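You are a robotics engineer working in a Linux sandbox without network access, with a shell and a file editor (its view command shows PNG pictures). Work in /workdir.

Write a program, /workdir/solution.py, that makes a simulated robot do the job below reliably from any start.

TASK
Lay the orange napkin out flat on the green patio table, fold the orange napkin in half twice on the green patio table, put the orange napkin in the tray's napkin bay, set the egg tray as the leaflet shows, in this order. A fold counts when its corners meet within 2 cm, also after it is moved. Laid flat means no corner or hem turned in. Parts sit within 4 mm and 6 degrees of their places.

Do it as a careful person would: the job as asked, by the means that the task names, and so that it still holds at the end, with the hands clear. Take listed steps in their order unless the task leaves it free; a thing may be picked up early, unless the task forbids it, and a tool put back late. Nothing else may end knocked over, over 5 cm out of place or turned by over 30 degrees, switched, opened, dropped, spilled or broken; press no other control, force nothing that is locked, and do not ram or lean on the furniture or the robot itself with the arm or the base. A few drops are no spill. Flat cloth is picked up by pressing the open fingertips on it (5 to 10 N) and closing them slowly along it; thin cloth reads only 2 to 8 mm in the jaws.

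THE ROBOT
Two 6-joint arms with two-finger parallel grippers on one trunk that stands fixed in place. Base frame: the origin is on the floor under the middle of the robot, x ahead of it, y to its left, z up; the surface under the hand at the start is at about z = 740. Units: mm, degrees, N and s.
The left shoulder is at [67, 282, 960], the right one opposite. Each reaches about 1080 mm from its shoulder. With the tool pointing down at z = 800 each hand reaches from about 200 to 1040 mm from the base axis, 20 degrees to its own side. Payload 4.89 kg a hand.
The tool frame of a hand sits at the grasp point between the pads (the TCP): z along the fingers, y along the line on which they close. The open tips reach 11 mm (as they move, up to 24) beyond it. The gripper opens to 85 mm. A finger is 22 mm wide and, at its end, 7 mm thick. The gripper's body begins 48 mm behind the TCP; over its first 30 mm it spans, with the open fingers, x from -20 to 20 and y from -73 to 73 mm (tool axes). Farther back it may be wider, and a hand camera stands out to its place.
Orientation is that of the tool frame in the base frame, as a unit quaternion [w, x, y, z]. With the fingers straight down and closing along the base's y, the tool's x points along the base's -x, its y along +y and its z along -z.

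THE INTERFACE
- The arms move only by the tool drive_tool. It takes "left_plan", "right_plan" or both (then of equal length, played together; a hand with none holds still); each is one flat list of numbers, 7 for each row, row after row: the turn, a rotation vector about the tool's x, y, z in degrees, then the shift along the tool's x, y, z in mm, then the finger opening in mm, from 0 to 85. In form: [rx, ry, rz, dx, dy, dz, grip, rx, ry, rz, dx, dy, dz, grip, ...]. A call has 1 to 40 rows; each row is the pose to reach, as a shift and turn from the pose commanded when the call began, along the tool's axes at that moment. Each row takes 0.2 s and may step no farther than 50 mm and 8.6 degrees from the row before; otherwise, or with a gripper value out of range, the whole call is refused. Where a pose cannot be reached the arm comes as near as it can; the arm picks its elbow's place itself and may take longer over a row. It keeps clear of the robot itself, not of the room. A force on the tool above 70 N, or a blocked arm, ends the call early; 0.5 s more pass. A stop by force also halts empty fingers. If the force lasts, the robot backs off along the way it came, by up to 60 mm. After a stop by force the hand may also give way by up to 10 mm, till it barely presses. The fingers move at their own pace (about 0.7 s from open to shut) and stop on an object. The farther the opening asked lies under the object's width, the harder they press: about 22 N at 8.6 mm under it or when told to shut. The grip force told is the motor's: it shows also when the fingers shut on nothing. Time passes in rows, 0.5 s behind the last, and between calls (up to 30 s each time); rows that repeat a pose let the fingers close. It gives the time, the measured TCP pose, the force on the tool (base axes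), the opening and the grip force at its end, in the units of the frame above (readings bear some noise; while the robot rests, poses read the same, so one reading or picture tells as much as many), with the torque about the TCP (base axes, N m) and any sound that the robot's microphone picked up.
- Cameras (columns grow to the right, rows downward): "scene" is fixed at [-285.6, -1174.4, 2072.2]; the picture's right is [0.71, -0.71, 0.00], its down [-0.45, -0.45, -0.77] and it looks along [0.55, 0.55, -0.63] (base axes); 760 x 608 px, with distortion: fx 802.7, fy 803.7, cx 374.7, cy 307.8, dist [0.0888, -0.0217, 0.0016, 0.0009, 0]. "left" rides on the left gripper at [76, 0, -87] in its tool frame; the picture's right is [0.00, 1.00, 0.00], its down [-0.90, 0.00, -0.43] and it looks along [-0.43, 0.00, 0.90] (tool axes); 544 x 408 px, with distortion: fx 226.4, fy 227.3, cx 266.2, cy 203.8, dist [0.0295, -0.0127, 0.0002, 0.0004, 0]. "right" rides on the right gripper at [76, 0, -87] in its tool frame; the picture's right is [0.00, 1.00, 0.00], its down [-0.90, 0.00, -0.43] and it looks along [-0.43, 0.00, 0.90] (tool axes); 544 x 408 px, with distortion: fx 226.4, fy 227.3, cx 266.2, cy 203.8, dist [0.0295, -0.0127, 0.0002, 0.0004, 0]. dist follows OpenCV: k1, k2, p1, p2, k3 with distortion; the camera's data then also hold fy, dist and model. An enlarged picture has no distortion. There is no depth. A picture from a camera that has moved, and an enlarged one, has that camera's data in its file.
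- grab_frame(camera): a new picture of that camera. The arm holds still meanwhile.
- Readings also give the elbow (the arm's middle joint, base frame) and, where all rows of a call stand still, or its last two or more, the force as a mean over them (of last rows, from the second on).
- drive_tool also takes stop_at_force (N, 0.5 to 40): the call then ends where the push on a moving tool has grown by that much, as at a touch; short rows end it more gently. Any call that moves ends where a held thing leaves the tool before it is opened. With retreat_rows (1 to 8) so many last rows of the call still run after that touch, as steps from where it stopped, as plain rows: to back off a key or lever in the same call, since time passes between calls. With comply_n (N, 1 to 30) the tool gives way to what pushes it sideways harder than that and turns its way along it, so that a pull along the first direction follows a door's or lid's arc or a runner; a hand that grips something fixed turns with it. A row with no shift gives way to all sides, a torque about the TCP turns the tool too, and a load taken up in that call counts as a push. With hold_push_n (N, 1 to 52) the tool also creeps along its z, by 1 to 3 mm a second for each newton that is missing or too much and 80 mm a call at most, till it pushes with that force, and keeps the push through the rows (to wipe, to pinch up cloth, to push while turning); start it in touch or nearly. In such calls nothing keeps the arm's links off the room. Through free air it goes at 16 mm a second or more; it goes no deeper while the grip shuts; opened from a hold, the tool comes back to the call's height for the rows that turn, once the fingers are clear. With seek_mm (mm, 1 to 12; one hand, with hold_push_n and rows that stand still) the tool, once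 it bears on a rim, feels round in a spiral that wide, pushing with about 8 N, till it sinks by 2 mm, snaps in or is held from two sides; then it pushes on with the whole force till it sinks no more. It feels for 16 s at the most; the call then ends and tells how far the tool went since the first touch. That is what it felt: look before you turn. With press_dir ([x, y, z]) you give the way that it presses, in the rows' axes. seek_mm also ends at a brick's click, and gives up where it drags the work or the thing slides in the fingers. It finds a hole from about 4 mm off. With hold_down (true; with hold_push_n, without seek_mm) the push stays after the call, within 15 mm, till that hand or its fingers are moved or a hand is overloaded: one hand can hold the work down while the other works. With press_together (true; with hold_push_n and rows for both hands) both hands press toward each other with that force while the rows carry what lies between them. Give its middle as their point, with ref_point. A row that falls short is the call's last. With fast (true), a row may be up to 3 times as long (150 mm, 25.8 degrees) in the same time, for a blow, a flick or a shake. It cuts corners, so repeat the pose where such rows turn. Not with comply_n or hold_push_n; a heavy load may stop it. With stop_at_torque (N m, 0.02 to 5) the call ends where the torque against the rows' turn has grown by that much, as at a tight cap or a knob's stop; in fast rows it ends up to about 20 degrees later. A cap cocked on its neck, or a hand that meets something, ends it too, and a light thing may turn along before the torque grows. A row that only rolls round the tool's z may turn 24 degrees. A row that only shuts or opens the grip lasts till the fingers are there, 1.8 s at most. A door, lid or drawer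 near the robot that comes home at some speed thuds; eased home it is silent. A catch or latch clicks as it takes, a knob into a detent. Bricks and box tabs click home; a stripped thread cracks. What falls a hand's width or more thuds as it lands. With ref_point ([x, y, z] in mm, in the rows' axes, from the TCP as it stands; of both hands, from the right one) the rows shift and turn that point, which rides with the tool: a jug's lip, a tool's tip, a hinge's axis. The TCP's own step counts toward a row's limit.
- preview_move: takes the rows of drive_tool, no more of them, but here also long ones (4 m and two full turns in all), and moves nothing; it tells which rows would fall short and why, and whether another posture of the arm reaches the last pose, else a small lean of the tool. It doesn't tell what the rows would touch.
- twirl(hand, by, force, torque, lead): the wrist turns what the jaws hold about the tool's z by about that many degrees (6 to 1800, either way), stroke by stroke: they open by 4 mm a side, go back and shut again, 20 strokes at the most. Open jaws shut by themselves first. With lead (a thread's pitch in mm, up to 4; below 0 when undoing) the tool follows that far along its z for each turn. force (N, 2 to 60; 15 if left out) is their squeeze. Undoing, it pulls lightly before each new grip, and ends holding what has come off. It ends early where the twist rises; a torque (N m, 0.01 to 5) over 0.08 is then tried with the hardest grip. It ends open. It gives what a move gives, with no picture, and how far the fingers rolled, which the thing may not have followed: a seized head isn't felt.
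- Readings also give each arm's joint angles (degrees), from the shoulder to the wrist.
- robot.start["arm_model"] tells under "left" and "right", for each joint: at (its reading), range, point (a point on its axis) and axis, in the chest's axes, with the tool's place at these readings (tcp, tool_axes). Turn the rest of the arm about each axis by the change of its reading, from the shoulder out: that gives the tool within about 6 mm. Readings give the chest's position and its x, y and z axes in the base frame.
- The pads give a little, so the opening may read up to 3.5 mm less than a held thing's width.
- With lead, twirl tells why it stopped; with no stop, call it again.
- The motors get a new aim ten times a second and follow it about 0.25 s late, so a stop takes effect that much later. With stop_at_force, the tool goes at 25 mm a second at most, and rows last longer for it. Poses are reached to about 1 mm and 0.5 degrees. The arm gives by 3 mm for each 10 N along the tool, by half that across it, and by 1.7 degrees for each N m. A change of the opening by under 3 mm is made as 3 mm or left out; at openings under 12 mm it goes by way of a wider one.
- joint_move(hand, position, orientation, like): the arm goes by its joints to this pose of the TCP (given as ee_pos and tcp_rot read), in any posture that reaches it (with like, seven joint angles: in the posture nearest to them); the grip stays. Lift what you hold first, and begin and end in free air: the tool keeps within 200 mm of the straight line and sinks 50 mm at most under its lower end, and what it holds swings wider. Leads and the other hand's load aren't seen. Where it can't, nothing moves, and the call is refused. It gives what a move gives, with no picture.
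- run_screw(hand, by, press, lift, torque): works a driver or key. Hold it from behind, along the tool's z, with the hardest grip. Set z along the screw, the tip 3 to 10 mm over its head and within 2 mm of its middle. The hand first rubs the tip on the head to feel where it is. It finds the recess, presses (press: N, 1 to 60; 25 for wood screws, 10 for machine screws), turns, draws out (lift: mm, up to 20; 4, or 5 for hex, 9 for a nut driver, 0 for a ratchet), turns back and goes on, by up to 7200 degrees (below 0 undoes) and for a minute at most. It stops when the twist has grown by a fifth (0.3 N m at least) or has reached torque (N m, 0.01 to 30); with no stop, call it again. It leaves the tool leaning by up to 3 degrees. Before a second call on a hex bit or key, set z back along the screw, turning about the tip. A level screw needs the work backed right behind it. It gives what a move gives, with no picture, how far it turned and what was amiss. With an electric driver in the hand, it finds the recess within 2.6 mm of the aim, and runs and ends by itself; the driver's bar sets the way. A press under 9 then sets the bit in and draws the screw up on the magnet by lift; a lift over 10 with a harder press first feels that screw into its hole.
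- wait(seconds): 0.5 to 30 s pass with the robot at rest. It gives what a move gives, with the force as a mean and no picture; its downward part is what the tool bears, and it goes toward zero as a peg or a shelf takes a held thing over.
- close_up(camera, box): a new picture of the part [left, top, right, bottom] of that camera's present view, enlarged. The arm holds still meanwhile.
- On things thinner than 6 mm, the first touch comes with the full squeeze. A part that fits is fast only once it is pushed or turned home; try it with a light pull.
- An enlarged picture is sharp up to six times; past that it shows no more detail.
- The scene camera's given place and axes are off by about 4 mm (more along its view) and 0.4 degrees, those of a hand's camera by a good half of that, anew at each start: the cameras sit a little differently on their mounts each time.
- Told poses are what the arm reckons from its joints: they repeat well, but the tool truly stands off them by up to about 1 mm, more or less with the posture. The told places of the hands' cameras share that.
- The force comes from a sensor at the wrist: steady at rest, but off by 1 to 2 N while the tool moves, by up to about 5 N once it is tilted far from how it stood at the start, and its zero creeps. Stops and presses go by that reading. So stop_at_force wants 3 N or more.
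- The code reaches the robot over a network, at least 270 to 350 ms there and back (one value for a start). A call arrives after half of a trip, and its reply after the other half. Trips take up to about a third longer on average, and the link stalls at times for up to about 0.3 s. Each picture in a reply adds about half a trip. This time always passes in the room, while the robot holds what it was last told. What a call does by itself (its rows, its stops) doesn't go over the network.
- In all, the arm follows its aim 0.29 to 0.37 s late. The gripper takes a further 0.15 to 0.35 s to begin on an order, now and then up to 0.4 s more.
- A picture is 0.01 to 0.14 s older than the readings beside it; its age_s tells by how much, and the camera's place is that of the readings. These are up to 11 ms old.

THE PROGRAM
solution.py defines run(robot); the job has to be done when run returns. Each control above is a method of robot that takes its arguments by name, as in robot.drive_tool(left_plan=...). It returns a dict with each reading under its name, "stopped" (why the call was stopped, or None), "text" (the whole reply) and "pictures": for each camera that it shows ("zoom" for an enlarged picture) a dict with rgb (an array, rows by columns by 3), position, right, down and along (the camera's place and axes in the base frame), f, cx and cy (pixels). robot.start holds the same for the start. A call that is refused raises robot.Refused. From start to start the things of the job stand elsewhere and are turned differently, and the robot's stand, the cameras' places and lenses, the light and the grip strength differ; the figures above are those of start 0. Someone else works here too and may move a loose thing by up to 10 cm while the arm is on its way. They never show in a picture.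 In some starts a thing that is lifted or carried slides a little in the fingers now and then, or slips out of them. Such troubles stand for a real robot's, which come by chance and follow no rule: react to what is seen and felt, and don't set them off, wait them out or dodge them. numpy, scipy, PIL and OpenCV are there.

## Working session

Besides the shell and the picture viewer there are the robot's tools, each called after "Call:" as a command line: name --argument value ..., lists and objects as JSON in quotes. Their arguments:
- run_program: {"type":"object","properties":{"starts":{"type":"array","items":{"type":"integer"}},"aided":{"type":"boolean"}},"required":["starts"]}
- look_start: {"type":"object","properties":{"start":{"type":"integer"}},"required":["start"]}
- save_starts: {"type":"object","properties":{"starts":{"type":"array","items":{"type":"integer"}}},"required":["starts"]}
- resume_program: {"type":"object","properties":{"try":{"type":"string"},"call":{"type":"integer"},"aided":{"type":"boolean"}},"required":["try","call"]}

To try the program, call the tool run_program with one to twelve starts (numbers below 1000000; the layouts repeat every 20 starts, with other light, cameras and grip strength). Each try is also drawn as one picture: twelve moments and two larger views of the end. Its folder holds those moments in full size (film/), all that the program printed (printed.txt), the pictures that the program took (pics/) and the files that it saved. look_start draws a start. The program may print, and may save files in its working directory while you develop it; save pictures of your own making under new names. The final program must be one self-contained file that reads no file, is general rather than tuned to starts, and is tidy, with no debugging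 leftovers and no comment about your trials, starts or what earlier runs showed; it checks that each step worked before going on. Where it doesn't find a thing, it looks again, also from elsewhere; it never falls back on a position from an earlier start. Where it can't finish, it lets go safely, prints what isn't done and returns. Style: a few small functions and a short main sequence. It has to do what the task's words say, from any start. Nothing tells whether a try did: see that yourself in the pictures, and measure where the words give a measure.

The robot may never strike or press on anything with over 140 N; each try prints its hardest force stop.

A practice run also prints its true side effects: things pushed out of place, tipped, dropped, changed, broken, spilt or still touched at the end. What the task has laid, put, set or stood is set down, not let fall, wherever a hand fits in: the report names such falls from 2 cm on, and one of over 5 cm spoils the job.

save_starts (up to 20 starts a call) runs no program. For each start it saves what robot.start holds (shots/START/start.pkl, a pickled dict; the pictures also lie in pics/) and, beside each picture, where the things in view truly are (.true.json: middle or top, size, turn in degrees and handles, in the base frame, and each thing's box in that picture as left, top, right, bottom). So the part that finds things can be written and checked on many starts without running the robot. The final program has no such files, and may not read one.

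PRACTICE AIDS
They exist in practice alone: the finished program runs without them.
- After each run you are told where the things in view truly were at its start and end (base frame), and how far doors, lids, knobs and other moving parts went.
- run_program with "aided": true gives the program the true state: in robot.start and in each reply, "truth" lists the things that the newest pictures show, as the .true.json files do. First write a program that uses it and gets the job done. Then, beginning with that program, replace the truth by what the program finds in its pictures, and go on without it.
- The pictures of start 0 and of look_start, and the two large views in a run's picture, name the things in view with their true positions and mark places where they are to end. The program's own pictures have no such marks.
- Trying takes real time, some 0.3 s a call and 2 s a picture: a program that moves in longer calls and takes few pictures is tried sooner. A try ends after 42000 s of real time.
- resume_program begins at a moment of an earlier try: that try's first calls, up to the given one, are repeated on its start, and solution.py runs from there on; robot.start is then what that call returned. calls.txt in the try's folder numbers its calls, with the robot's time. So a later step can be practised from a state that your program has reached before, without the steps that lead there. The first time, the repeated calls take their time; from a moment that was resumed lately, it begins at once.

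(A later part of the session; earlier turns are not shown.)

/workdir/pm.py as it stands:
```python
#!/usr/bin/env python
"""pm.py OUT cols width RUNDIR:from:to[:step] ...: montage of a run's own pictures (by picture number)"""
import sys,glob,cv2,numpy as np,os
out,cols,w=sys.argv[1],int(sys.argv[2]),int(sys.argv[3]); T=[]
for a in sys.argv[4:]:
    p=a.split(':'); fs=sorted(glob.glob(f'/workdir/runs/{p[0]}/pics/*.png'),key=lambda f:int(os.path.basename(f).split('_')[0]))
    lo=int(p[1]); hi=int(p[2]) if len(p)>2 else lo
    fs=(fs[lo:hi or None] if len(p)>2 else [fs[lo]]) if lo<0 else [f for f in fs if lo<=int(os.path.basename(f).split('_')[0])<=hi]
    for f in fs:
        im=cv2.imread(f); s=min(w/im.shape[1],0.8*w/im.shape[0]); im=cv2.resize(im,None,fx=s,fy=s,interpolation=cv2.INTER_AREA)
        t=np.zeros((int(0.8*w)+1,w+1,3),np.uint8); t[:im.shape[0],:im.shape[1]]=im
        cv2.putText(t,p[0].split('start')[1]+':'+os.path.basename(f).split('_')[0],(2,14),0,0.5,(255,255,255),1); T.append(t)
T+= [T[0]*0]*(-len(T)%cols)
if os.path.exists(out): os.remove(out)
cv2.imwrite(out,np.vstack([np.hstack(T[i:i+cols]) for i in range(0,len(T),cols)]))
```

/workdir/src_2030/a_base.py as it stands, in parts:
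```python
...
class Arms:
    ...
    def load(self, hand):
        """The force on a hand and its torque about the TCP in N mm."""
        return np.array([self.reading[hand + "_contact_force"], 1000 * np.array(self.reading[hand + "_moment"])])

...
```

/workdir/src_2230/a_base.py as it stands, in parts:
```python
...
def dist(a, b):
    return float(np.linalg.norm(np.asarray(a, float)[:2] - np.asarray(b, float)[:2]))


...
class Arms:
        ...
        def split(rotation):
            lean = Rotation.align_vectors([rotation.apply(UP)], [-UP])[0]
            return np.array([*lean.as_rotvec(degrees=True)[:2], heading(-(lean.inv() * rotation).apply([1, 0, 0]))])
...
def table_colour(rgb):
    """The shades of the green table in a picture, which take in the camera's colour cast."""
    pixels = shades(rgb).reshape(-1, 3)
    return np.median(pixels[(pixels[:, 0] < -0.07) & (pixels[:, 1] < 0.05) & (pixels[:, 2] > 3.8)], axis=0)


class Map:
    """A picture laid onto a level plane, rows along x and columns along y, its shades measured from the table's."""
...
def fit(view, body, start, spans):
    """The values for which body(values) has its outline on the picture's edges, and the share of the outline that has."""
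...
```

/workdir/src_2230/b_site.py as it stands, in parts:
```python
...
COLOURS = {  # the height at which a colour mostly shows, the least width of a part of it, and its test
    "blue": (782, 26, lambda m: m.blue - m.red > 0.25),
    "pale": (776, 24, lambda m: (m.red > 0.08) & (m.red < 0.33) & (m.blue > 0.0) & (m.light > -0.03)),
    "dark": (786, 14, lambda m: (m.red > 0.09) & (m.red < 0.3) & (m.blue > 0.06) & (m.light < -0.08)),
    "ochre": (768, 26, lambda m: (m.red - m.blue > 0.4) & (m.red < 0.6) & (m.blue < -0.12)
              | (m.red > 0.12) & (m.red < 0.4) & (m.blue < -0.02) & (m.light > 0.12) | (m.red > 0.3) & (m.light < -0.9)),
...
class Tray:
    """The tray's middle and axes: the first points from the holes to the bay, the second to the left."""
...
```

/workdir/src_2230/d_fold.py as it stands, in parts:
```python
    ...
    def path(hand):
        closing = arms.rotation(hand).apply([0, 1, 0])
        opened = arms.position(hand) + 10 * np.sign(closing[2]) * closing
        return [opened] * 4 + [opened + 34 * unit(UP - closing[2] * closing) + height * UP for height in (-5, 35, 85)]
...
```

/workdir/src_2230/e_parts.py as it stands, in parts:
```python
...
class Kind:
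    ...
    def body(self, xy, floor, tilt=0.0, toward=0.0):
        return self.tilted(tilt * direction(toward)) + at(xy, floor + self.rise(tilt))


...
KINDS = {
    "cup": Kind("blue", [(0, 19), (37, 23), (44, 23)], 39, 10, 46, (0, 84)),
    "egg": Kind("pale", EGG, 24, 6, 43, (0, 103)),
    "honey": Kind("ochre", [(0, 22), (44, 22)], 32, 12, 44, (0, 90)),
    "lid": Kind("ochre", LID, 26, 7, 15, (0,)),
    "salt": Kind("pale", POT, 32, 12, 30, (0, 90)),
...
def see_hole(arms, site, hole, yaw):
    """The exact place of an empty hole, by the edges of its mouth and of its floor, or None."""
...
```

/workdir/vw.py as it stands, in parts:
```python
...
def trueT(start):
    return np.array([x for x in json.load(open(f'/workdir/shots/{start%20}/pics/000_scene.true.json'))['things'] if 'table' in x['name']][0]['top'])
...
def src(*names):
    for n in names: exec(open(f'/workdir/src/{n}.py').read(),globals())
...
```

Call:
run_program --starts '[132,133,134,135,136,137,138,139,140,141,142,143]'

```text
start 132: the program ran to its end; ended at 2333 s after 813 calls; force stops 0; side effects: none; picture: runs/047_start132/film.png
truly, at the start (base frame, mm): orange napkin middle [708.0, 123.0, 759.0], its own corners [[668.0, 151.0, 741.0], [614.0, 88.0, 747.0], [788.0, 81.0, 743.0], [813.0, 217.0, 741.0]], 28% lying open; green patio table top [830.0, 70.0, 740.0], turned -90.0 degrees; tray's napkin bay top [749.0, 408.0, 746.0], turned -90.0 degrees; egg cup middle [883.0, -248.0, 762.0], turned -86.0 degrees; boiled egg middle [693.0, -463.0, 768.0], turned -44.0 degrees; egg cup middle [876.0, -95.0, 762.0], turned 163.0 degrees; boiled egg middle [759.0, -76.0, 768.0], turned -84.0 degrees; salt pot middle [610.0, -71.0, 767.0], turned 27.0 degrees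; pepper pot middle [656.0, -297.0, 767.0], turned -106.0 degrees; honey pot middle [582.0, -277.0, 762.0], turned -54.0 degrees; honey pot lid middle [834.0, -365.0, 756.0], turned -165.0 degrees; egg tray middle [688.0, 408.0, 753.0], turned -90.0 degrees
truly, at the end (base frame, mm): orange napkin middle [740.0, 399.0, 752.0], its own corners [[667.0, 357.0, 756.0], [664.0, 339.0, 765.0], [667.0, 328.0, 765.0], [669.0, 333.0, 748.0]], 25% lying open; green patio table top [830.0, 70.0, 740.0], turned -90.0 degrees; tray's napkin bay top [749.0, 408.0, 746.0], turned -90.0 degrees; egg cup middle [615.0, 478.0, 768.0], turned -86.0 degrees; boiled egg middle [616.0, 339.0, 808.0], turned 1.0 degrees; egg cup middle [616.0, 339.0, 768.0], turned 163.0 degrees; boiled egg middle [615.0, 478.0, 808.0], turned -69.0 degrees; salt pot middle [554.0, 449.0, 773.0], turned 42.0 degrees; pepper pot middle [554.0, 368.0, 773.0], turned -105.0 degrees; honey pot middle [611.0, 408.0, 768.0], turned 21.0 degrees; honey pot lid middle [611.0, 408.0, 799.0], turned -45.0 degrees; divider board middle [635.0, -663.0, 776.0], turned -90.0 degrees; egg tray middle [688.0, 408.0, 753.0], turned -90.0 degrees; cane plate middle [548.0, -710.0, 757.0], turned -90.0 degrees; grooved shelf board middle [685.0, -710.0, 776.0], turned -90.0 degrees; divider board middle [635.0, -757.0, 776.0], turned -90.0 degrees

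start 133: the program ran to its end; ended at 2806 s after 990 calls; force stops 0; side effects: none; picture: runs/047_start133/film.png
truly, at the start (base frame, mm): orange napkin middle [619.0, -37.0, 760.0], its own corners [[587.0, 0.0, 741.0], [530.0, -61.0, 741.0], [699.0, -73.0, 751.0], [718.0, 34.0, 751.0]], 23% lying open; green patio table top [730.0, -80.0, 740.0], turned -90.0 degrees; tray's napkin bay top [649.0, 258.0, 746.0], turned -90.0 degrees; egg cup middle [728.0, -580.0, 762.0], turned -74.0 degrees; boiled egg middle [793.0, -312.0, 768.0], turned -133.0 degrees; egg cup middle [782.0, -493.0, 762.0], turned 68.0 degrees; boiled egg middle [644.0, -397.0, 768.0], turned 132.0 degrees; salt pot middle [688.0, -221.0, 767.0], turned 74.0 degrees; pepper pot middle [509.0, -591.0, 767.0], turned 98.0 degrees; honey pot middle [551.0, -443.0, 762.0], turned -13.0 degrees; honey pot lid middle [643.0, -483.0, 756.0], turned 18.0 degrees; egg tray middle [588.0, 258.0, 753.0], turned -90.0 degrees; leaflet middle [945.0, -349.0, 873.0], turned -90.0 degrees
truly, at the end (base frame, mm): orange napkin middle [653.0, 248.0, 752.0], its own corners [[587.0, 175.0, 747.0], [575.0, 181.0, 755.0], [577.0, 181.0, 764.0], [593.0, 175.0, 747.0]], 26% lying open; green patio table top [730.0, -80.0, 740.0], turned -90.0 degrees; tray's napkin bay top [649.0, 258.0, 746.0], turned -90.0 degrees; egg cup middle [516.0, 189.0, 768.0], turned -75.0 degrees; boiled egg middle [516.0, 189.0, 808.0], turned -133.0 degrees; egg cup middle [515.0, 326.0, 768.0], turned 69.0 degrees; salt pot middle [454.0, 297.0, 773.0], turned 105.0 degrees; pepper pot middle [454.0, 217.0, 773.0], turned 98.0 degrees; honey pot middle [509.0, 258.0, 768.0], turned 76.0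 degrees; honey pot lid middle [508.0, 258.0, 799.0], turned 93.0 degrees; egg tray middle [588.0, 258.0, 753.0], turned -90.0 degrees

start 134: the program ran to its end; ended at 1140 s after 427 calls; force stops 0; side effects: none; picture: runs/047_start134/film.png
truly, at the start (base frame, mm): orange napkin middle [737.0, 74.0, 760.0], its own corners [[698.0, 83.0, 741.0], [657.0, 7.0, 747.0], [838.0, 45.0, 741.0], [806.0, 183.0, 741.0]], 28% lying open; green patio table top [830.0, 20.0, 740.0], turned -90.0 degrees; tray's napkin bay top [749.0, 358.0, 746.0], turned -90.0 degrees; egg cup middle [723.0, -135.0, 762.0], turned -6.0 degrees; boiled egg middle [852.0, -178.0, 768.0], turned 89.0 degrees; egg cup middle [554.0, -434.0, 762.0], turned -126.0 degrees; boiled egg middle [741.0, -309.0, 768.0], turned 41.0 degrees; salt pot middle [588.0, -156.0, 767.0], turned 65.0 degrees; pepper pot middle [720.0, -238.0, 767.0], turned -15.0 degrees; honey pot middle [548.0, -303.0, 762.0], turned 158.0 degrees; honey pot lid middle [625.0, -225.0, 756.0], turned 52.0 degrees; egg tray middle [688.0, 358.0, 753.0], turned -90.0 degrees
truly, at the end (base frame, mm): orange napkin middle [745.0, 352.0, 750.0], its own corners [[681.0, 282.0, 760.0], [677.0, 275.0, 751.0], [676.0, 276.0, 749.0], [679.0, 283.0, 749.0]], 25% lying open; green patio table top [830.0, 20.0, 740.0], turned -90.0 degrees; tray's napkin bay top [749.0, 358.0, 746.0], turned -90.0 degrees; egg cup middle [616.0, 289.0, 768.0], turned -6.0 degrees; boiled egg middle [616.0, 289.0, 808.0], turned 59.0 degrees; egg cup middle [617.0, 428.0, 768.0], turned -128.0 degrees; boiled egg middle [617.0, 427.0, 808.0], turned 40.0 degrees; salt pot middle [554.0, 398.0, 773.0], turned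 78.0 degrees; pepper pot middle [553.0, 318.0, 773.0], turned 0.0 degrees; honey pot middle [611.0, 359.0, 768.0], turned -113.0 degrees; honey pot lid middle [612.0, 358.0, 799.0], turned 171.0 degrees; egg tray middle [688.0, 358.0, 753.0], turned -90.0 degrees; divider board middle [635.0, -713.0, 776.0], turned -90.0 degrees; cane plate middle [548.0, -760.0, 757.0], turned -90.0 degrees

start 135: the program ran to its end; ended at 1313 s after 496 calls; force stops 0; side effects: none; picture: runs/047_start135/film.png
truly, at the start (base frame, mm): orange napkin middle [666.0, -14.0, 760.0], its own corners [[644.0, 20.0, 741.0], [566.0, -40.0, 744.0], [734.0, -107.0, 741.0], [784.0, 14.0, 742.0]], 25% lying open; green patio table top [780.0, -30.0, 740.0], turned -90.0 degrees; tray's napkin bay top [699.0, 308.0, 746.0], turned -90.0 degrees; egg cup middle [696.0, -450.0, 762.0], turned 39.0 degrees; boiled egg middle [486.0, -310.0, 768.0], turned 83.0 degrees; egg cup middle [501.0, -234.0, 762.0], turned -178.0 degrees; boiled egg middle [818.0, -223.0, 768.0], turned -53.0 degrees; salt pot middle [560.0, -578.0, 767.0], turned 150.0 degrees; pepper pot middle [469.0, -105.0, 767.0], turned 42.0 degrees; honey pot middle [558.0, -463.0, 762.0], turned 177.0 degrees; honey pot lid middle [830.0, -358.0, 756.0], turned 78.0 degrees; egg tray middle [638.0, 308.0, 753.0], turned -90.0 degrees
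truly, at the end (base frame, mm): orange napkin middle [693.0, 297.0, 749.0], its own corners [[626.0, 228.0, 758.0], [621.0, 225.0, 751.0], [617.0, 228.0, 750.0], [617.0, 232.0, 749.0]], 26% lying open; green patio table top [780.0, -30.0, 740.0], turned -90.0 degrees; tray's napkin bay top [699.0, 308.0, 746.0], turned -90.0 degrees; egg cup middle [567.0, 238.0, 768.0], turned 25.0 degrees; egg cup middle [567.0, 376.0, 768.0], turned 154.0 degrees; boiled egg middle [567.0, 238.0, 808.0], turned 44.0 degrees; salt pot middle [505.0, 347.0, 773.0], turned -150.0 degrees; pepper pot middle [505.0, 269.0, 773.0], turned 14.0 degrees; honey pot middle [560.0, 309.0, 768.0], turned -90.0 degrees; honey pot lid middle [559.0, 308.0, 799.0], turned 165.0 degrees; egg tray middle [638.0, 308.0, 753.0], turned -90.0 degrees; divider board middle [585.0, -763.0, 776.0], turned -90.0 degrees

start 136: the program ran to its end; ended at 1614 s after 589 calls; force stops 0; side effects: none; picture: runs/047_start136/film.png
truly, at the start (base frame, mm): orange napkin middle [597.0, 110.0, 758.0], its own corners [[560.0, 148.0, 741.0], [507.0, 48.0, 741.0], [670.0, 57.0, 746.0], [714.0, 188.0, 741.0]], 31% lying open; green patio table top [730.0, 70.0, 740.0], turned -90.0 degrees; tray's napkin bay top [649.0, 408.0, 746.0], turned -90.0 degrees; egg cup middle [634.0, -77.0, 762.0], turned -1.0 degrees; boiled egg middle [643.0, -198.0, 768.0], turned -36.0 degrees; egg cup middle [617.0, -427.0, 762.0], turned -66.0 degrees; boiled egg middle [760.0, -286.0, 768.0], turned 59.0 degrees; salt pot middle [769.0, -25.0, 767.0], turned -33.0 degrees; pepper pot middle [567.0, -213.0, 767.0], turned -30.0 degrees; honey pot middle [720.0, -388.0, 762.0], turned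 -10.0 degrees; honey pot lid middle [574.0, -296.0, 756.0], turned 158.0 degrees; egg tray middle [588.0, 408.0, 753.0], turned -90.0 degrees; leaflet middle [940.0, -196.0, 873.0], turned -85.0 degrees
truly, at the end (base frame, mm): orange napkin middle [646.0, 409.0, 753.0], its own corners [[582.0, 328.0, 749.0], [579.0, 334.0, 749.0], [590.0, 336.0, 757.0], [598.0, 345.0, 746.0]], 25% lying open; green patio table top [730.0, 70.0, 740.0], turned -90.0 degrees; tray's napkin bay top [649.0, 408.0, 746.0], turned -90.0 degrees; egg cup middle [516.0, 477.0, 768.0], turned -2.0 degrees; boiled egg middle [516.0, 477.0, 808.0], turned -35.0 degrees; egg cup middle [516.0, 339.0, 768.0], turned -66.0 degrees; boiled egg middle [516.0, 339.0, 808.0], turned 58.0 degrees; salt pot middle [454.0, 448.0, 773.0], turned -37.0 degrees; pepper pot middle [455.0, 368.0, 773.0], turned -30.0 degrees; honey pot middle [510.0, 408.0, 768.0], turned 85.0 degrees; honey pot lid middle [509.0, 408.0, 799.0], turned -68.0 degrees; egg tray middle [588.0, 408.0, 753.0], turned -90.0 degrees; divider board middle [535.0, -663.0, 776.0], turned -90.0 degrees; cane plate middle [448.0, -710.0, 757.0], turned -90.0 degrees; grooved shelf board middle [585.0, -710.0, 776.0], turned -90.0 degrees; divider board middle [535.0, -757.0, 776.0], turned -90.0 degrees

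start 137: the program ran to its end; ended at 1974 s after 688 calls; force stops 0; side effects: none; picture: runs/047_start137/film.png
truly, at the start (base frame, mm): orange napkin middle [636.0, 153.0, 759.0], its own corners [[610.0, 189.0, 741.0], [553.0, 126.0, 741.0], [717.0, 112.0, 741.0], [755.0, 203.0, 741.0]], 25% lying open; green patio table top [780.0, 120.0, 740.0], turned -90.0 degrees; tray's napkin bay top [699.0, 458.0, 746.0], turned -90.0 degrees; egg cup middle [626.0, -105.0, 762.0], turned -50.0 degrees; boiled egg middle [821.0, -56.0, 768.0], turned -176.0 degrees; egg cup middle [648.0, -284.0, 762.0], turned 166.0 degrees; boiled egg middle [663.0, -30.0, 768.0], turned -175.0 degrees; salt pot middle [571.0, -293.0, 767.0], turned 39.0 degrees; pepper pot middle [831.0, -165.0, 767.0], turned 12.0 degrees; honey pot middle [518.0, -84.0, 762.0], turned 71.0 degrees; honey pot lid middle [612.0, -194.0, 756.0], turned -117.0 degrees; egg tray middle [638.0, 458.0, 753.0], turned -90.0 degrees; leaflet middle [994.0, -210.0, 873.0], turned -96.0 degrees; divider board middle [585.0, -613.0, 776.0], turned -90.0 degrees
truly, at the end (base frame, mm): orange napkin middle [687.0, 452.0, 751.0], its own corners [[612.0, 382.0, 753.0], [626.0, 374.0, 752.0], [637.0, 375.0, 750.0], [626.0, 382.0, 749.0]], 25% lying open; green patio table top [780.0, 120.0, 740.0], turned -90.0 degrees; tray's napkin bay top [699.0, 458.0, 746.0], turned -90.0 degrees; egg cup middle [566.0, 527.0, 768.0], turned -79.0 degrees; boiled egg middle [566.0, 527.0, 808.0], turned -176.0 degrees; egg cup middle [567.0, 388.0, 768.0], turned 165.0 degrees; boiled egg middle [567.0, 388.0, 808.0], turned -154.0 degrees; salt pot middle [504.0, 498.0, 773.0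], turned 40.0 degrees; pepper pot middle [504.0, 417.0, 773.0], turned 12.0 degrees; honey pot middle [560.0, 458.0, 768.0], turned 162.0 degrees; honey pot lid middle [560.0, 459.0, 799.0], turned -27.0 degrees; divider board middle [585.0, -613.0, 776.0], turned -90.0 degrees; egg tray middle [638.0, 458.0, 753.0], turned -90.0 degrees; cane plate middle [498.0, -660.0, 757.0], turned -90.0 degrees; grooved shelf board middle [635.0, -660.0, 776.0], turned -90.0 degrees; divider board middle [585.0, -707.0, 776.0], turned -90.0 degrees

start 138: the program ran to its end; ended at 572 s after 228 calls; force stops 0; side effects: none; picture: runs/047_start138/film.png
truly, at the start (base frame, mm): orange napkin middle [631.0, 76.0, 759.0], its own corners [[610.0, 116.0, 741.0], [546.0, 49.0, 741.0], [708.0, 30.0, 743.0], [696.0, 176.0, 741.0]], 27% lying open; green patio table top [680.0, 70.0, 740.0], turned -90.0 degrees; tray's napkin bay top [599.0, 408.0, 746.0], turned -90.0 degrees; egg cup middle [511.0, -463.0, 762.0], turned -79.0 degrees; boiled egg middle [597.0, -164.0, 768.0], turned 131.0 degrees; egg cup middle [521.0, -70.0, 762.0], turned 59.0 degrees; boiled egg middle [440.0, -297.0, 768.0], turned -179.0 degrees; salt pot middle [429.0, -227.0, 767.0], turned -73.0 degrees; pepper pot middle [410.0, -83.0, 767.0], turned -147.0 degrees; honey pot middle [651.0, -404.0, 762.0], turned 31.0 degrees; honey pot lid middle [531.0, -272.0, 756.0], turned 28.0 degrees; leaflet middle [872.0, -226.0, 873.0], turned -87.0 degrees; egg tray middle [538.0, 408.0, 753.0], turned -90.0 degrees
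truly, at the end (base frame, mm): orange napkin middle [595.0, 400.0, 749.0], its own corners [[517.0, 331.0, 749.0], [523.0, 326.0, 753.0], [525.0, 326.0, 751.0], [523.0, 328.0, 751.0]], 27% lying open; green patio table top [680.0, 70.0, 740.0], turned -90.0 degrees; tray's napkin bay top [599.0, 408.0, 746.0], turned -90.0 degrees; egg cup middle [511.0, -463.0, 762.0], turned -79.0 degrees; boiled egg middle [582.0, -229.0, 760.0], turned 174.0 degrees; egg cup middle [454.0, 12.0, 761.0], turned 3.0 degrees; boiled egg middle [492.0, -252.0, 760.0], turned 27.0 degrees; salt pot middle [428.0, -224.0, 767.0], turned -69.0 degrees; pepper pot middle [389.0, -367.0, 767.0], turned -144.0 degrees; honey pot middle [651.0, -404.0, 762.0], turned 31.0 degrees; honey pot lid middle [532.0, -272.0, 756.0], turned 28.0 degrees; egg tray middle [538.0, 408.0, 753.0], turned -90.0 degrees; divider board middle [485.0, -663.0, 776.0], turned -90.0 degrees; grooved shelf board middle [535.0, -710.0, 776.0], turned -90.0 degrees; cane plate middle [398.0, -710.0, 757.0], turned -90.0 degrees; plain shelf board middle [585.0, -710.0, 776.0], turned -90.0 degrees
Not done: set the egg tray (the cup could not be picked up)

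start 139: the program ran to its end; ended at 1350 s after 513 calls; force stops 0; side effects: none; picture: runs/047_start139/film.png
truly, at the start (base frame, mm): orange napkin middle [598.0, 4.0, 758.0], its own corners [[576.0, 34.0, 741.0], [526.0, -36.0, 741.0], [689.0, -49.0, 741.0], [653.0, 80.0, 749.0]], 20% lying open; green patio table top [730.0, -30.0, 740.0], turned -90.0 degrees; tray's napkin bay top [649.0, 308.0, 746.0], turned -90.0 degrees; egg cup middle [470.0, -184.0, 762.0], turned -168.0 degrees; boiled egg middle [697.0, -178.0, 768.0], turned 21.0 degrees; egg cup middle [601.0, -314.0, 762.0], turned 21.0 degrees; boiled egg middle [754.0, -525.0, 768.0], turned 169.0 degrees; salt pot middle [524.0, -315.0, 767.0], turned 41.0 degrees; pepper pot middle [605.0, -225.0, 767.0], turned 113.0 degrees; honey pot middle [784.0, -333.0, 762.0], turned -180.0 degrees; honey pot lid middle [450.0, -368.0, 756.0], turned 95.0 degrees; egg tray middle [588.0, 308.0, 753.0], turned -90.0 degrees; leaflet middle [941.0, -218.0, 873.0], turned -96.0 degrees
truly, at the end (base frame, mm): orange napkin middle [649.0, 301.0, 751.0], its own corners [[575.0, 227.0, 747.0], [583.0, 227.0, 746.0], [572.0, 236.0, 755.0], [575.0, 231.0, 753.0]], 26% lying open; green patio table top [730.0, -30.0, 740.0], turned -90.0 degrees; tray's napkin bay top [649.0, 308.0, 746.0], turned -90.0 degrees; egg cup middle [516.0, 239.0, 768.0], turned -166.0 degrees; boiled egg middle [515.0, 377.0, 808.0], turned 65.0 degrees; egg cup middle [515.0, 377.0, 768.0], turned 100.0 degrees; boiled egg middle [516.0, 239.0, 808.0], turned 168.0 degrees; salt pot middle [454.0, 348.0, 773.0], turned 43.0 degrees; pepper pot middle [454.0, 267.0, 773.0], turned 52.0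 degrees; honey pot middle [510.0, 308.0, 768.0], turned -90.0 degrees; honey pot lid middle [510.0, 307.0, 799.0], turned -175.0 degrees; egg tray middle [588.0, 308.0, 753.0], turned -90.0 degrees; divider board middle [535.0, -763.0, 776.0], turned -90.0 degrees

start 140: the program ran to its end; ended at 1114 s after 423 calls; force stops 0; side effects: none; picture: runs/047_start140/film.png
truly, at the start (base frame, mm): orange napkin middle [758.0, 88.0, 759.0], its own corners [[736.0, 119.0, 741.0], [662.0, 52.0, 741.0], [827.0, 41.0, 743.0], [822.0, 161.0, 741.0]], 24% lying open; green patio table top [830.0, 20.0, 740.0], turned -90.0 degrees; tray's napkin bay top [749.0, 358.0, 746.0], turned -90.0 degrees; egg cup middle [898.0, -261.0, 762.0], turned 42.0 degrees; boiled egg middle [829.0, -152.0, 768.0], turned 159.0 degrees; egg cup middle [566.0, -128.0, 762.0], turned 35.0 degrees; boiled egg middle [707.0, -256.0, 768.0], turned -109.0 degrees; salt pot middle [631.0, -278.0, 767.0], turned 36.0 degrees; pepper pot middle [705.0, -164.0, 767.0], turned -84.0 degrees; honey pot middle [526.0, -371.0, 762.0], turned -28.0 degrees; honey pot lid middle [703.0, -458.0, 756.0], turned -135.0 degrees; egg tray middle [688.0, 358.0, 753.0], turned -90.0 degrees; divider board middle [635.0, -713.0, 776.0], turned -90.0 degrees; leaflet middle [1067.0, -247.0, 873.0], turned -90.0 degrees
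truly, at the end (base frame, mm): orange napkin middle [745.0, 344.0, 750.0], its own corners [[671.0, 280.0, 751.0], [675.0, 274.0, 749.0], [673.0, 278.0, 749.0], [667.0, 278.0, 748.0]], 25% lying open; green patio table top [830.0, 20.0, 740.0], turned -90.0 degrees; tray's napkin bay top [749.0, 358.0, 746.0], turned -90.0 degrees; egg cup middle [615.0, 289.0, 768.0], turned 73.0 degrees; boiled egg middle [615.0, 289.0, 808.0], turned 83.0 degrees; egg cup middle [615.0, 427.0, 768.0], turned 110.0 degrees; boiled egg middle [615.0, 428.0, 808.0], turned -80.0 degrees; salt pot middle [554.0, 398.0, 773.0], turned 6.0 degrees; pepper pot middle [554.0, 317.0, 773.0], turned 35.0 degrees; honey pot middle [610.0, 357.0, 768.0], turned 62.0 degrees; honey pot lid middle [611.0, 357.0, 799.0], turned -45.0 degrees; egg tray middle [688.0, 358.0, 753.0], turned -90.0 degrees; divider board middle [635.0, -713.0, 776.0], turned -90.0 degrees; cane plate middle [548.0, -760.0, 757.0], turned -90.0 degrees

start 141: the program ran to its end; ended at 1876 s after 676 calls; force stops 0; side effects: none; picture: runs/047_start141/film.png
truly, at the start (base frame, mm): orange napkin middle [694.0, -81.0, 756.0], its own corners [[658.0, -47.0, 741.0], [610.0, -134.0, 742.0], [801.0, -83.0, 741.0], [722.0, 0.0, 741.0]], 28% lying open; green patio table top [730.0, -80.0, 740.0], turned -90.0 degrees; tray's napkin bay top [649.0, 258.0, 746.0], turned -90.0 degrees; egg cup middle [533.0, -228.0, 762.0], turned 173.0 degrees; boiled egg middle [456.0, -435.0, 768.0], turned -179.0 degrees; egg cup middle [738.0, -547.0, 762.0], turned -38.0 degrees; boiled egg middle [784.0, -363.0, 768.0], turned -27.0 degrees; salt pot middle [664.0, -261.0, 767.0], turned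 -60.0 degrees; pepper pot middle [445.0, -353.0, 767.0], turned 97.0 degrees; honey pot middle [779.0, -161.0, 762.0], turned -106.0 degrees; honey pot lid middle [589.0, -435.0, 756.0], turned 102.0 degrees; egg tray middle [588.0, 258.0, 753.0], turned -90.0 degrees; leaflet middle [944.0, -339.0, 873.0], turned -94.0 degrees
truly, at the end (base frame, mm): orange napkin middle [646.0, 254.0, 749.0], its own corners [[583.0, 180.0, 758.0], [583.0, 180.0, 747.0], [584.0, 169.0, 759.0], [581.0, 179.0, 755.0]], 26% lying open; green patio table top [730.0, -80.0, 740.0], turned -90.0 degrees; tray's napkin bay top [649.0, 258.0, 746.0], turned -90.0 degrees; egg cup middle [516.0, 189.0, 768.0], turned 172.0 degrees; egg cup middle [517.0, 328.0, 768.0], turned -41.0 degrees; boiled egg middle [516.0, 189.0, 808.0], turned -27.0 degrees; salt pot middle [454.0, 299.0, 773.0], turned -15.0 degrees; pepper pot middle [453.0, 218.0, 773.0], turned 169.0 degrees; honey pot middle [511.0, 257.0, 768.0], turned 43.0 degrees; honey pot lid middle [512.0, 256.0, 799.0], turned -168.0 degrees; egg tray middle [588.0, 258.0, 753.0], turned -90.0 degrees

start 142: the program ran to its end; ended at 1166 s after 446 calls; force stops 0; side effects: none; picture: runs/047_start142/film.png
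truly, at the start (base frame, mm): orange napkin middle [588.0, 135.0, 758.0], its own corners [[568.0, 170.0, 741.0], [500.0, 118.0, 741.0], [657.0, 55.0, 741.0], [707.0, 146.0, 752.0]], 24% lying open; green patio table top [680.0, 120.0, 740.0], turned -90.0 degrees; tray's napkin bay top [599.0, 458.0, 746.0], turned -90.0 degrees; egg cup middle [692.0, -62.0, 762.0], turned 0.0 degrees; boiled egg middle [460.0, -30.0, 768.0], turned -3.0 degrees; egg cup middle [523.0, -249.0, 762.0], turned -174.0 degrees; boiled egg middle [536.0, -40.0, 768.0], turned -69.0 degrees; salt pot middle [367.0, -216.0, 767.0], turned -104.0 degrees; pepper pot middle [507.0, -184.0, 767.0], turned -33.0 degrees; honey pot middle [609.0, -350.0, 762.0], turned -89.0 degrees; honey pot lid middle [378.0, 26.0, 756.0], turned -165.0 degrees; egg tray middle [538.0, 458.0, 753.0], turned -90.0 degrees; leaflet middle [886.0, -191.0, 873.0], turned -94.0 degrees
truly, at the end (base frame, mm): orange napkin middle [594.0, 453.0, 753.0], its own corners [[528.0, 374.0, 755.0], [527.0, 381.0, 754.0], [522.0, 382.0, 754.0], [517.0, 394.0, 758.0]], 24% lying open; green patio table top [680.0, 120.0, 740.0], turned -90.0 degrees; tray's napkin bay top [599.0, 458.0, 746.0], turned -90.0 degrees; egg cup middle [465.0, 389.0, 768.0], turned -46.0 degrees; boiled egg middle [465.0, 389.0, 808.0], turned -36.0 degrees; pepper pot middle [403.0, 417.0, 773.0], turned -34.0 degrees; honey pot middle [459.0, 459.0, 768.0], turned 1.0 degrees; honey pot lid middle [458.0, 458.0, 799.0], turned -74.0 degrees; divider board middle [485.0, -613.0, 776.0], turned -90.0 degrees; egg tray middle [538.0, 458.0, 753.0], turned -90.0 degrees; grooved shelf board middle [535.0, -660.0, 776.0], turned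 -90.0 degrees; cane plate middle [398.0, -660.0, 757.0], turned -90.0 degrees; divider board middle [485.0, -707.0, 776.0], turned -90.0 degrees; plain shelf board middle [585.0, -660.0, 776.0], turned -90.0 degrees; roof board middle [635.0, -660.0, 790.0], turned -90.0 degrees; roof board middle [685.0, -660.0, 790.0], turned -90.0 degrees
Not done: set the egg tray (the pepper is not to be seen)

start 143: the program ran to its end; ended at 1513 s after 550 calls; force stops 0; side effects: none; picture: runs/047_start143/film.png
truly, at the start (base frame, mm): orange napkin middle [667.0, 27.0, 759.0], its own corners [[622.0, 51.0, 741.0], [599.0, -39.0, 741.0], [761.0, 25.0, 741.0], [708.0, 131.0, 741.0]], 25% lying open; green patio table top [780.0, 20.0, 740.0], turned -90.0 degrees; tray's napkin bay top [699.0, 358.0, 746.0], turned -90.0 degrees; egg cup middle [776.0, -159.0, 762.0], turned -156.0 degrees; boiled egg middle [587.0, -211.0, 768.0], turned -97.0 degrees; egg cup middle [736.0, -422.0, 762.0], turned -5.0 degrees; boiled egg middle [479.0, -39.0, 768.0], turned 51.0 degrees; salt pot middle [631.0, -318.0, 767.0], turned -140.0 degrees; pepper pot middle [666.0, -482.0, 767.0], turned 159.0 degrees; honey pot middle [549.0, -402.0, 762.0], turned -49.0 degrees; honey pot lid middle [701.0, -177.0, 756.0], turned 167.0 degrees; egg tray middle [638.0, 358.0, 753.0], turned -90.0 degrees; leaflet middle [964.0, -219.0, 873.0], turned -92.0 degrees; divider board middle [585.0, -713.0, 776.0], turned -90.0 degrees
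truly, at the end (base frame, mm): orange napkin middle [698.0, 356.0, 753.0], its own corners [[630.0, 282.0, 748.0], [628.0, 290.0, 754.0], [632.0, 281.0, 750.0], [632.0, 284.0, 749.0]], 24% lying open; green patio table top [780.0, 20.0, 740.0], turned -90.0 degrees; tray's napkin bay top [699.0, 358.0, 746.0], turned -90.0 degrees; egg cup middle [566.0, 289.0, 768.0], turned -169.0 degrees; egg cup middle [566.0, 426.0, 768.0], turned 71.0 degrees; boiled egg middle [566.0, 289.0, 808.0], turned 50.0 degrees; salt pot middle [504.0, 398.0, 773.0], turned -139.0 degrees; pepper pot middle [504.0, 318.0, 773.0], turned 160.0 degrees; honey pot middle [560.0, 357.0, 768.0], turned 39.0 degrees; honey pot lid middle [561.0, 357.0, 799.0], turned -75.0 degrees; egg tray middle [638.0, 358.0, 753.0], turned -90.0 degrees; divider board middle [585.0, -713.0, 776.0], turned -90.0 degrees; cane plate middle [498.0, -760.0, 757.0], turned -90.0 degrees; grooved shelf board middle [635.0, -760.0, 776.0], turned -90.0 degrees
```

```bash
cd /workdir
tail -45 runs/047_start138/calls.txt | cut -c1-150; ls runs/047_start138/pics | tail -30 | tr '\n' ' '; ./pm.py v/a.png 6 260 047_start138:-30:0
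```

```text
184 477.4 s drive_tool
185 481.3 s drive_tool
186 481.6 s close_up
187 483.1 s drive_tool
188 483.4 s close_up
189 488.1 s drive_tool
190 489.9 s drive_tool
191 491.1 s drive_tool
192 493.0 s drive_tool
193 496.8 s drive_tool
194 497.2 s close_up
195 498.6 s drive_tool
196 498.9 s close_up
197 503.7 s drive_tool
198 505.5 s drive_tool
199 506.8 s drive_tool
200 508.6 s drive_tool
201 513.2 s drive_tool
202 513.5 s close_up
203 514.9 s drive_tool
204 515.3 s close_up
205 520.0 s drive_tool
206 521.8 s drive_tool
207 523.0 s drive_tool
208 524.8 s drive_tool
209 528.7 s drive_tool
210 529.0 s close_up
211 530.4 s drive_tool
212 530.7 s close_up
213 535.4 s drive_tool
214 537.4 s drive_tool
215 538.7 s drive_tool
216 540.5 s drive_tool
217 544.3 s drive_tool
218 544.8 s close_up
219 546.2 s drive_tool
220 546.5 s close_up
221 551.2 s drive_tool
222 554.1 s drive_tool
223 555.9 s drive_tool
224 561.2 s drive_tool
225 564.7 s drive_tool
226 566.6 s drive_tool
227 568.6 s drive_tool
228 572.3 s drive_tool
203_zoom.json 203_zoom.png 210_zoom.json 210_zoom.png 212_zoom.json 212_zoom.png 219_zoom.json 219_zoom.png 221_zoom.json 221_zoom.png 227_zoom.json 227_zoom.png 229_zoom.json 229_zoom.png 236_zoom.json 236_zoom.png 238_zoom.json 238_zoom.png 244_zoom.json 244_zoom.png 246_zoom.json 246_zoom.png 253_zoom.json 253_zoom.png 255_zoom.json 255_zoom.png 261_zoom.json 261_zoom.png 263_zoom.json 263_zoom.png 
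```

View /workdir/v/a.png

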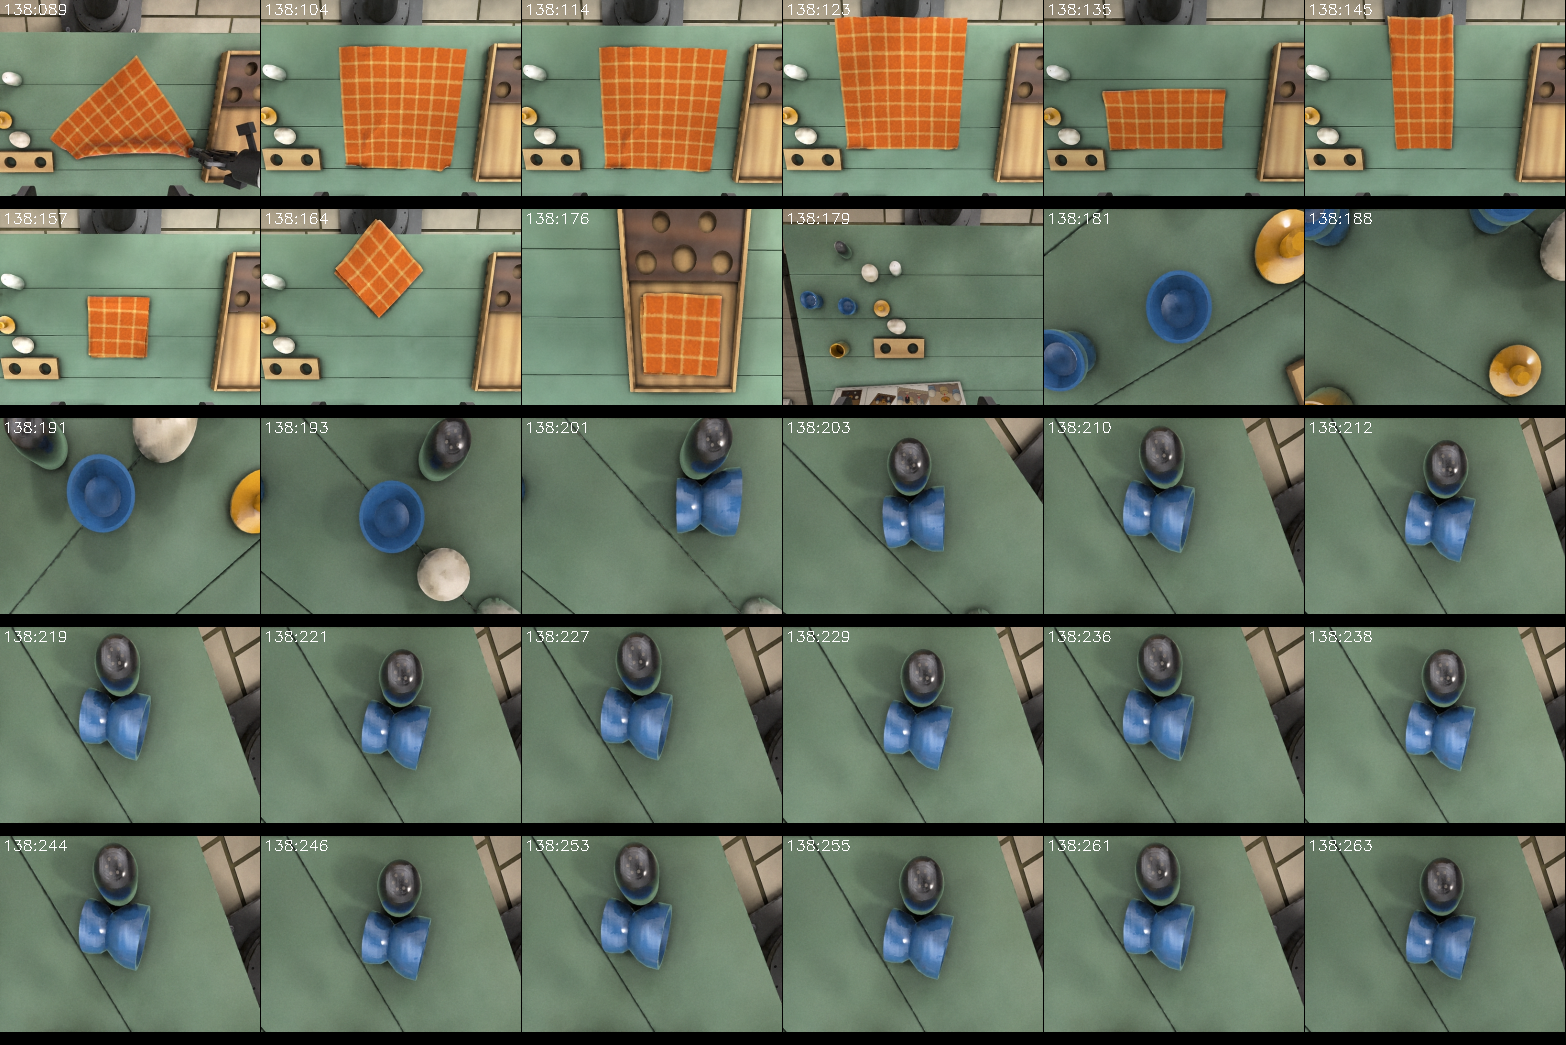

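```bash
cd /workdir && ./pm.py v/a.png 6 260 047_start142:-12:0; cat vw.py; cat un.py
```

```text
import pickle,glob,sys
exec(open('/workdir/src/a_base.py').read())
def loadv(f):
    d=pickle.load(open(f,'rb')); d['rgb']=cv2.imdecode(np.frombuffer(d['png'],np.uint8),1)[...,::-1].copy()
    for k in ('position','right','down','along'): d[k]=np.array(d[k],float)
    return d
import json
def trueT(start):
    return np.array([x for x in json.load(open(f'/workdir/shots/{start%20}/pics/000_scene.true.json'))['things'] if 'table' in x['name']][0]['top'])
def save(name,tiles,cols):
    h=max(t.shape[0] for t in tiles); w=max(t.shape[1] for t in tiles); W=np.zeros((h*((len(tiles)+cols-1)//cols),w*cols,3),np.uint8)
    for i,t in enumerate(tiles):
        t=np.clip(t,0,255).astype(np.uint8); t=t if t.ndim==3 else np.dstack([t]*3); W[i//cols*h:i//cols*h+t.shape[0],i%cols*w:i%cols*w+t.shape[1]]=t
    cv2.imwrite(name,W[...,::-1])
def green_of(start,hand):
    return table_colour(cv2.imread(f'/workdir/shots/{start%20}/pics/000_{hand}.png')[...,::-1])
def src(*names):
    for n in names: exec(open(f'/workdir/src/{n}.py').read(),globals())
def log(*a): pass
def rnd(v,n=0): return np.round(np.array(v,float),n).tolist()
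#!/usr/bin/env python
"""un.py [-m] RUNDIRS: napkin stages of a clean run, from its own pictures; -m makes v/a.png of the last flat / half / quarter / bay"""
exec(open('/workdir/vw.py').read()); src('b_site','c_cloth','d_fold')
import os
class S: pass
tiles=[]
for d in [a for a in sys.argv[1:] if a!='-m']:
    st=int(d.split('start')[1]); T=trueT(st); site=S(); site.tray=Tray(T[:2]+np.array([-142,338]),0,(0,0)); site.lane=T[1]+10; site.front=T[0]-360
    g={h:table_colour(cv2.imread(f'{d}/pics/000_{h}.png')[...,::-1]) for h in HANDS}; out=[]; key={}; n_parts=0
    for f in sorted(glob.glob(d+'/pics/*zoom.json'),key=lambda f:int(os.path.basename(f).split('_')[0])):
        v=json.load(open(f)); n=int(os.path.basename(f).split('_')[0])
        for k in ('position','right','down','along'): v[k]=np.array(v[k],float)
        bay=abs(v['position'][2]-1166)<6; left=abs(v['position'][2]-1260)<6 and abs(v['position'][1]-site.lane+20)<45
        if not (bay or left): n_parts+=v['position'][2]<1050; continue
        v['rgb']=cv2.imread(f[:-4]+'png')[...,::-1].copy(); v['green']=g[LEFT]
        low,high=np.array([site.front-60,site.lane-260]),np.array([site.front+450,site.lane+220])
        sh=napkin_in(Map(v,site.tray.bay-250,site.tray.bay+150,748) if bay else aligned(Map(v,low-[35,70],high+[70,110]),site.front),site)
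        if sh is None: out.append('?'); continue
        k=3 if bay else 0 if sh.measures((310,315),28) else 1 if sh.measures((160,320),20) else 2 if sh.measures((160,160),20) else None
        edge=sh.outline[:,0].min()<site.front+5
        if k is None or (edge and k<3): out.append('e' if edge else '.'); continue
        need=next((s for s in range(-6,30) if sh.neat(k,s+2*(k==3))),99)
        out.append(f" {n}:{'FHQB'[k]}{need} ")
        px=project(v,at(sh.middle,745)); r=int(v['f']*(200 if k<2 else 120)/(v['position'][2]-745))
        key[k]=cv2.resize(cv2.getRectSubPix(v['rgb'],(2*r,2*r),tuple(map(float,px))),(250,250),interpolation=cv2.INTER_CUBIC); cv2.putText(key[k],f'{st}:{n}',(2,14),0,0.5,(255,255,255),1)
    print(st,''.join(out).replace('  ',' '),'| close views',n_parts,open(d+'/printed.txt').read().strip())
    tiles.append([key.get(k,np.zeros((250,250,3),np.uint8)) for k in range(4)])
if '-m' in sys.argv:
    for name,part in (('v/a.png',tiles[:6]),('v/b.png',tiles[6:])):
        if os.path.exists(name): os.remove(name)
        if part: save(name,[t[k] for k in range(4) for t in part],len(part))
```

View /workdir/v/a.png

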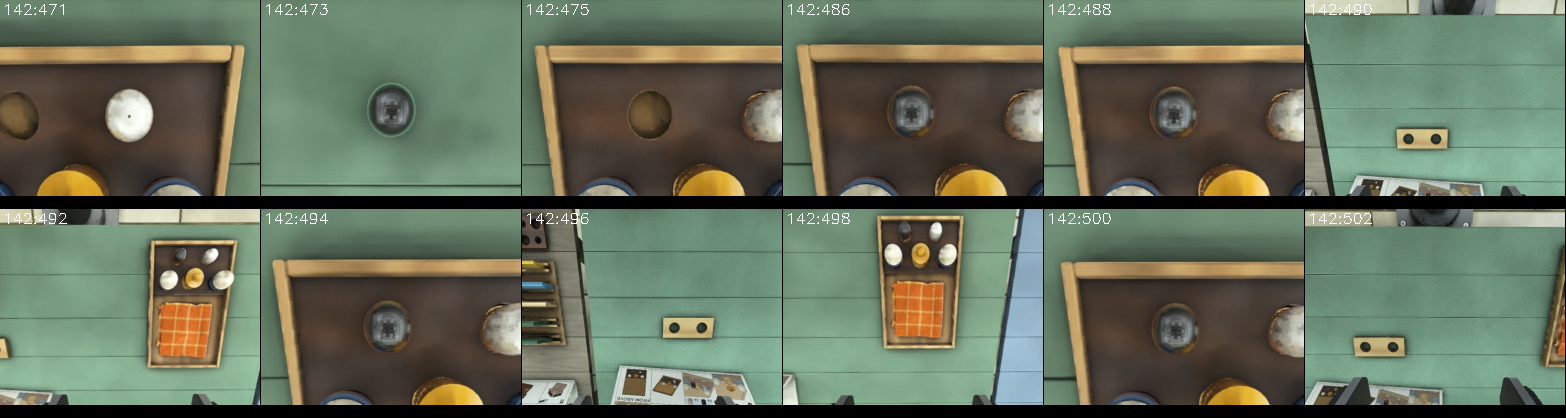

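```bash
cd /workdir && cat > t25.py <<'EOF'
"""replay the check of the placed pepper on clean runs"""
exec(open('/workdir/vw.py').read()); src('b_site','c_cloth','d_fold','e_parts')
import os
def lv(f,g):
    v=json.load(open(f))
    for k in ('position','right','down','along'): v[k]=np.array(v[k],float)
    v['rgb']=cv2.imread(f[:-4]+'png')[...,::-1].copy(); v['green']=g; return v
for d in sys.argv[1:]:
    st=int(d.split('start')[1]); T=trueT(st); xy=T[:2]+np.array([-142-134,338-40]); g=table_colour(cv2.imread(f'{d}/pics/000_left.png')[...,::-1])
    fs=[f for f in sorted(glob.glob(d+'/pics/*zoom.json'),key=lambda f:int(os.path.basename(f).split('_')[0])) if dist(json.load(open(f))['position'],xy)<9 and json.load(open(f))['position'][2]<1000]
    o=[]
    for f in fs[:3]:
        v=lv(f,g); c=v['position'][:2]
        if f==fs[0]:
            class A: pass
            a=A(); s=A(); s.tray=Tray(xy,0,(-134,-40)); globals()['look_down']=lambda *a:v; hole=see_hole(a,s,'front right',0)
        values,share=fit(v,lambda w:KINDS['pepper'].body(w[:2],w[2]),(*hole,746),(4,2,1.2))
        m=Map(v,hole-8,hole+8,781); o.append(f"{np.round(values-[*hole,746],1)} sh{share:.2f} col{COLOURS['dark'][2](m).mean():.2f} r{m.red.mean():.2f} b{m.blue.mean():.2f} l{m.light.mean():.2f}")
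    print(st,*o[1:],sep=' | ')
EOF
python t25.py runs/044_* runs/047_*
```

```text
120 | [ -1.2   1.9 -18.2] sh0.54 col0.99 r0.21 b0.18 l-0.73
121 | [ -0.9  -2.  -10.4] sh0.57 col0.96 r0.20 b0.17 l-0.47
122 | [-0.6 -2.5 -2.6] sh0.51 col1.00 r0.20 b0.17 l-0.60
123 | [ 0.2 -0.6 16.8] sh0.61 col1.00 r0.20 b0.18 l-0.69
124 | [-0.5 -2.1 -8.2] sh0.61 col1.00 r0.20 b0.17 l-0.50
125 | [ 0.5 -1.4 -5.4] sh0.60 col0.98 r0.20 b0.18 l-0.56
126 | [ 0.2 -2.8 -5.3] sh0.62 col0.94 r0.20 b0.17 l-0.43
127 | [ -2.4   0.9 -14.6] sh0.51 col0.93 r0.21 b0.17 l-0.38
128 | [-0.8 -1.9 -4.9] sh0.49 col0.99 r0.20 b0.17 l-0.49
129 | [-1.2 -1.7 -0.7] sh0.50 col0.97 r0.21 b0.17 l-0.54
130 | [ 0.   0.1 14.3] sh0.68 col0.97 r0.20 b0.19 l-0.60
131 | [-0.2 -0.3 11.2] sh0.59 col0.94 r0.21 b0.18 l-0.41
132 | [-1.8 -2.1 -9.9] sh0.46 col0.98 r0.20 b0.18 l-0.61
133 | [ -2.8   1.2 -17.1] sh0.52 col1.00 r0.21 b0.18 l-0.52
134 | [ -1.6  -2.  -10.2] sh0.63 col1.00 r0.21 b0.18 l-0.59
135 | [ -2.2  -1.1 -10.6] sh0.43 col0.97 r0.21 b0.18 l-0.59
136 | [ -0.3  -2.3 -11.2] sh0.59 col0.99 r0.20 b0.17 l-0.58
137 | [-0.2 -0.  14. ] sh0.74 col0.95 r0.21 b0.17 l-0.47
138
139 | [ -2.   -1.  -10.8] sh0.48 col1.00 r0.21 b0.17 l-0.67
140 | [-1.1  0.2 21.4] sh0.66 col0.97 r0.21 b0.17 l-0.58 | [-1.5  0.2 18. ] sh0.63 col0.97 r0.21 b0.17 l-0.62
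141 | [-0.1 -0.1 10.5] sh0.58 col0.96 r0.21 b0.18 l-0.60
142 | [-0.6 -0.3 21.4] sh0.74 col0.98 r0.21 b0.17 l-0.50 | [-1.1 -0.5 21.2] sh0.77 col0.95 r0.21 b0.17 l-0.46
143 | [-0.5 -2.3 -4.8] sh0.54 col0.98 r0.20 b0.17 l-0.62
```

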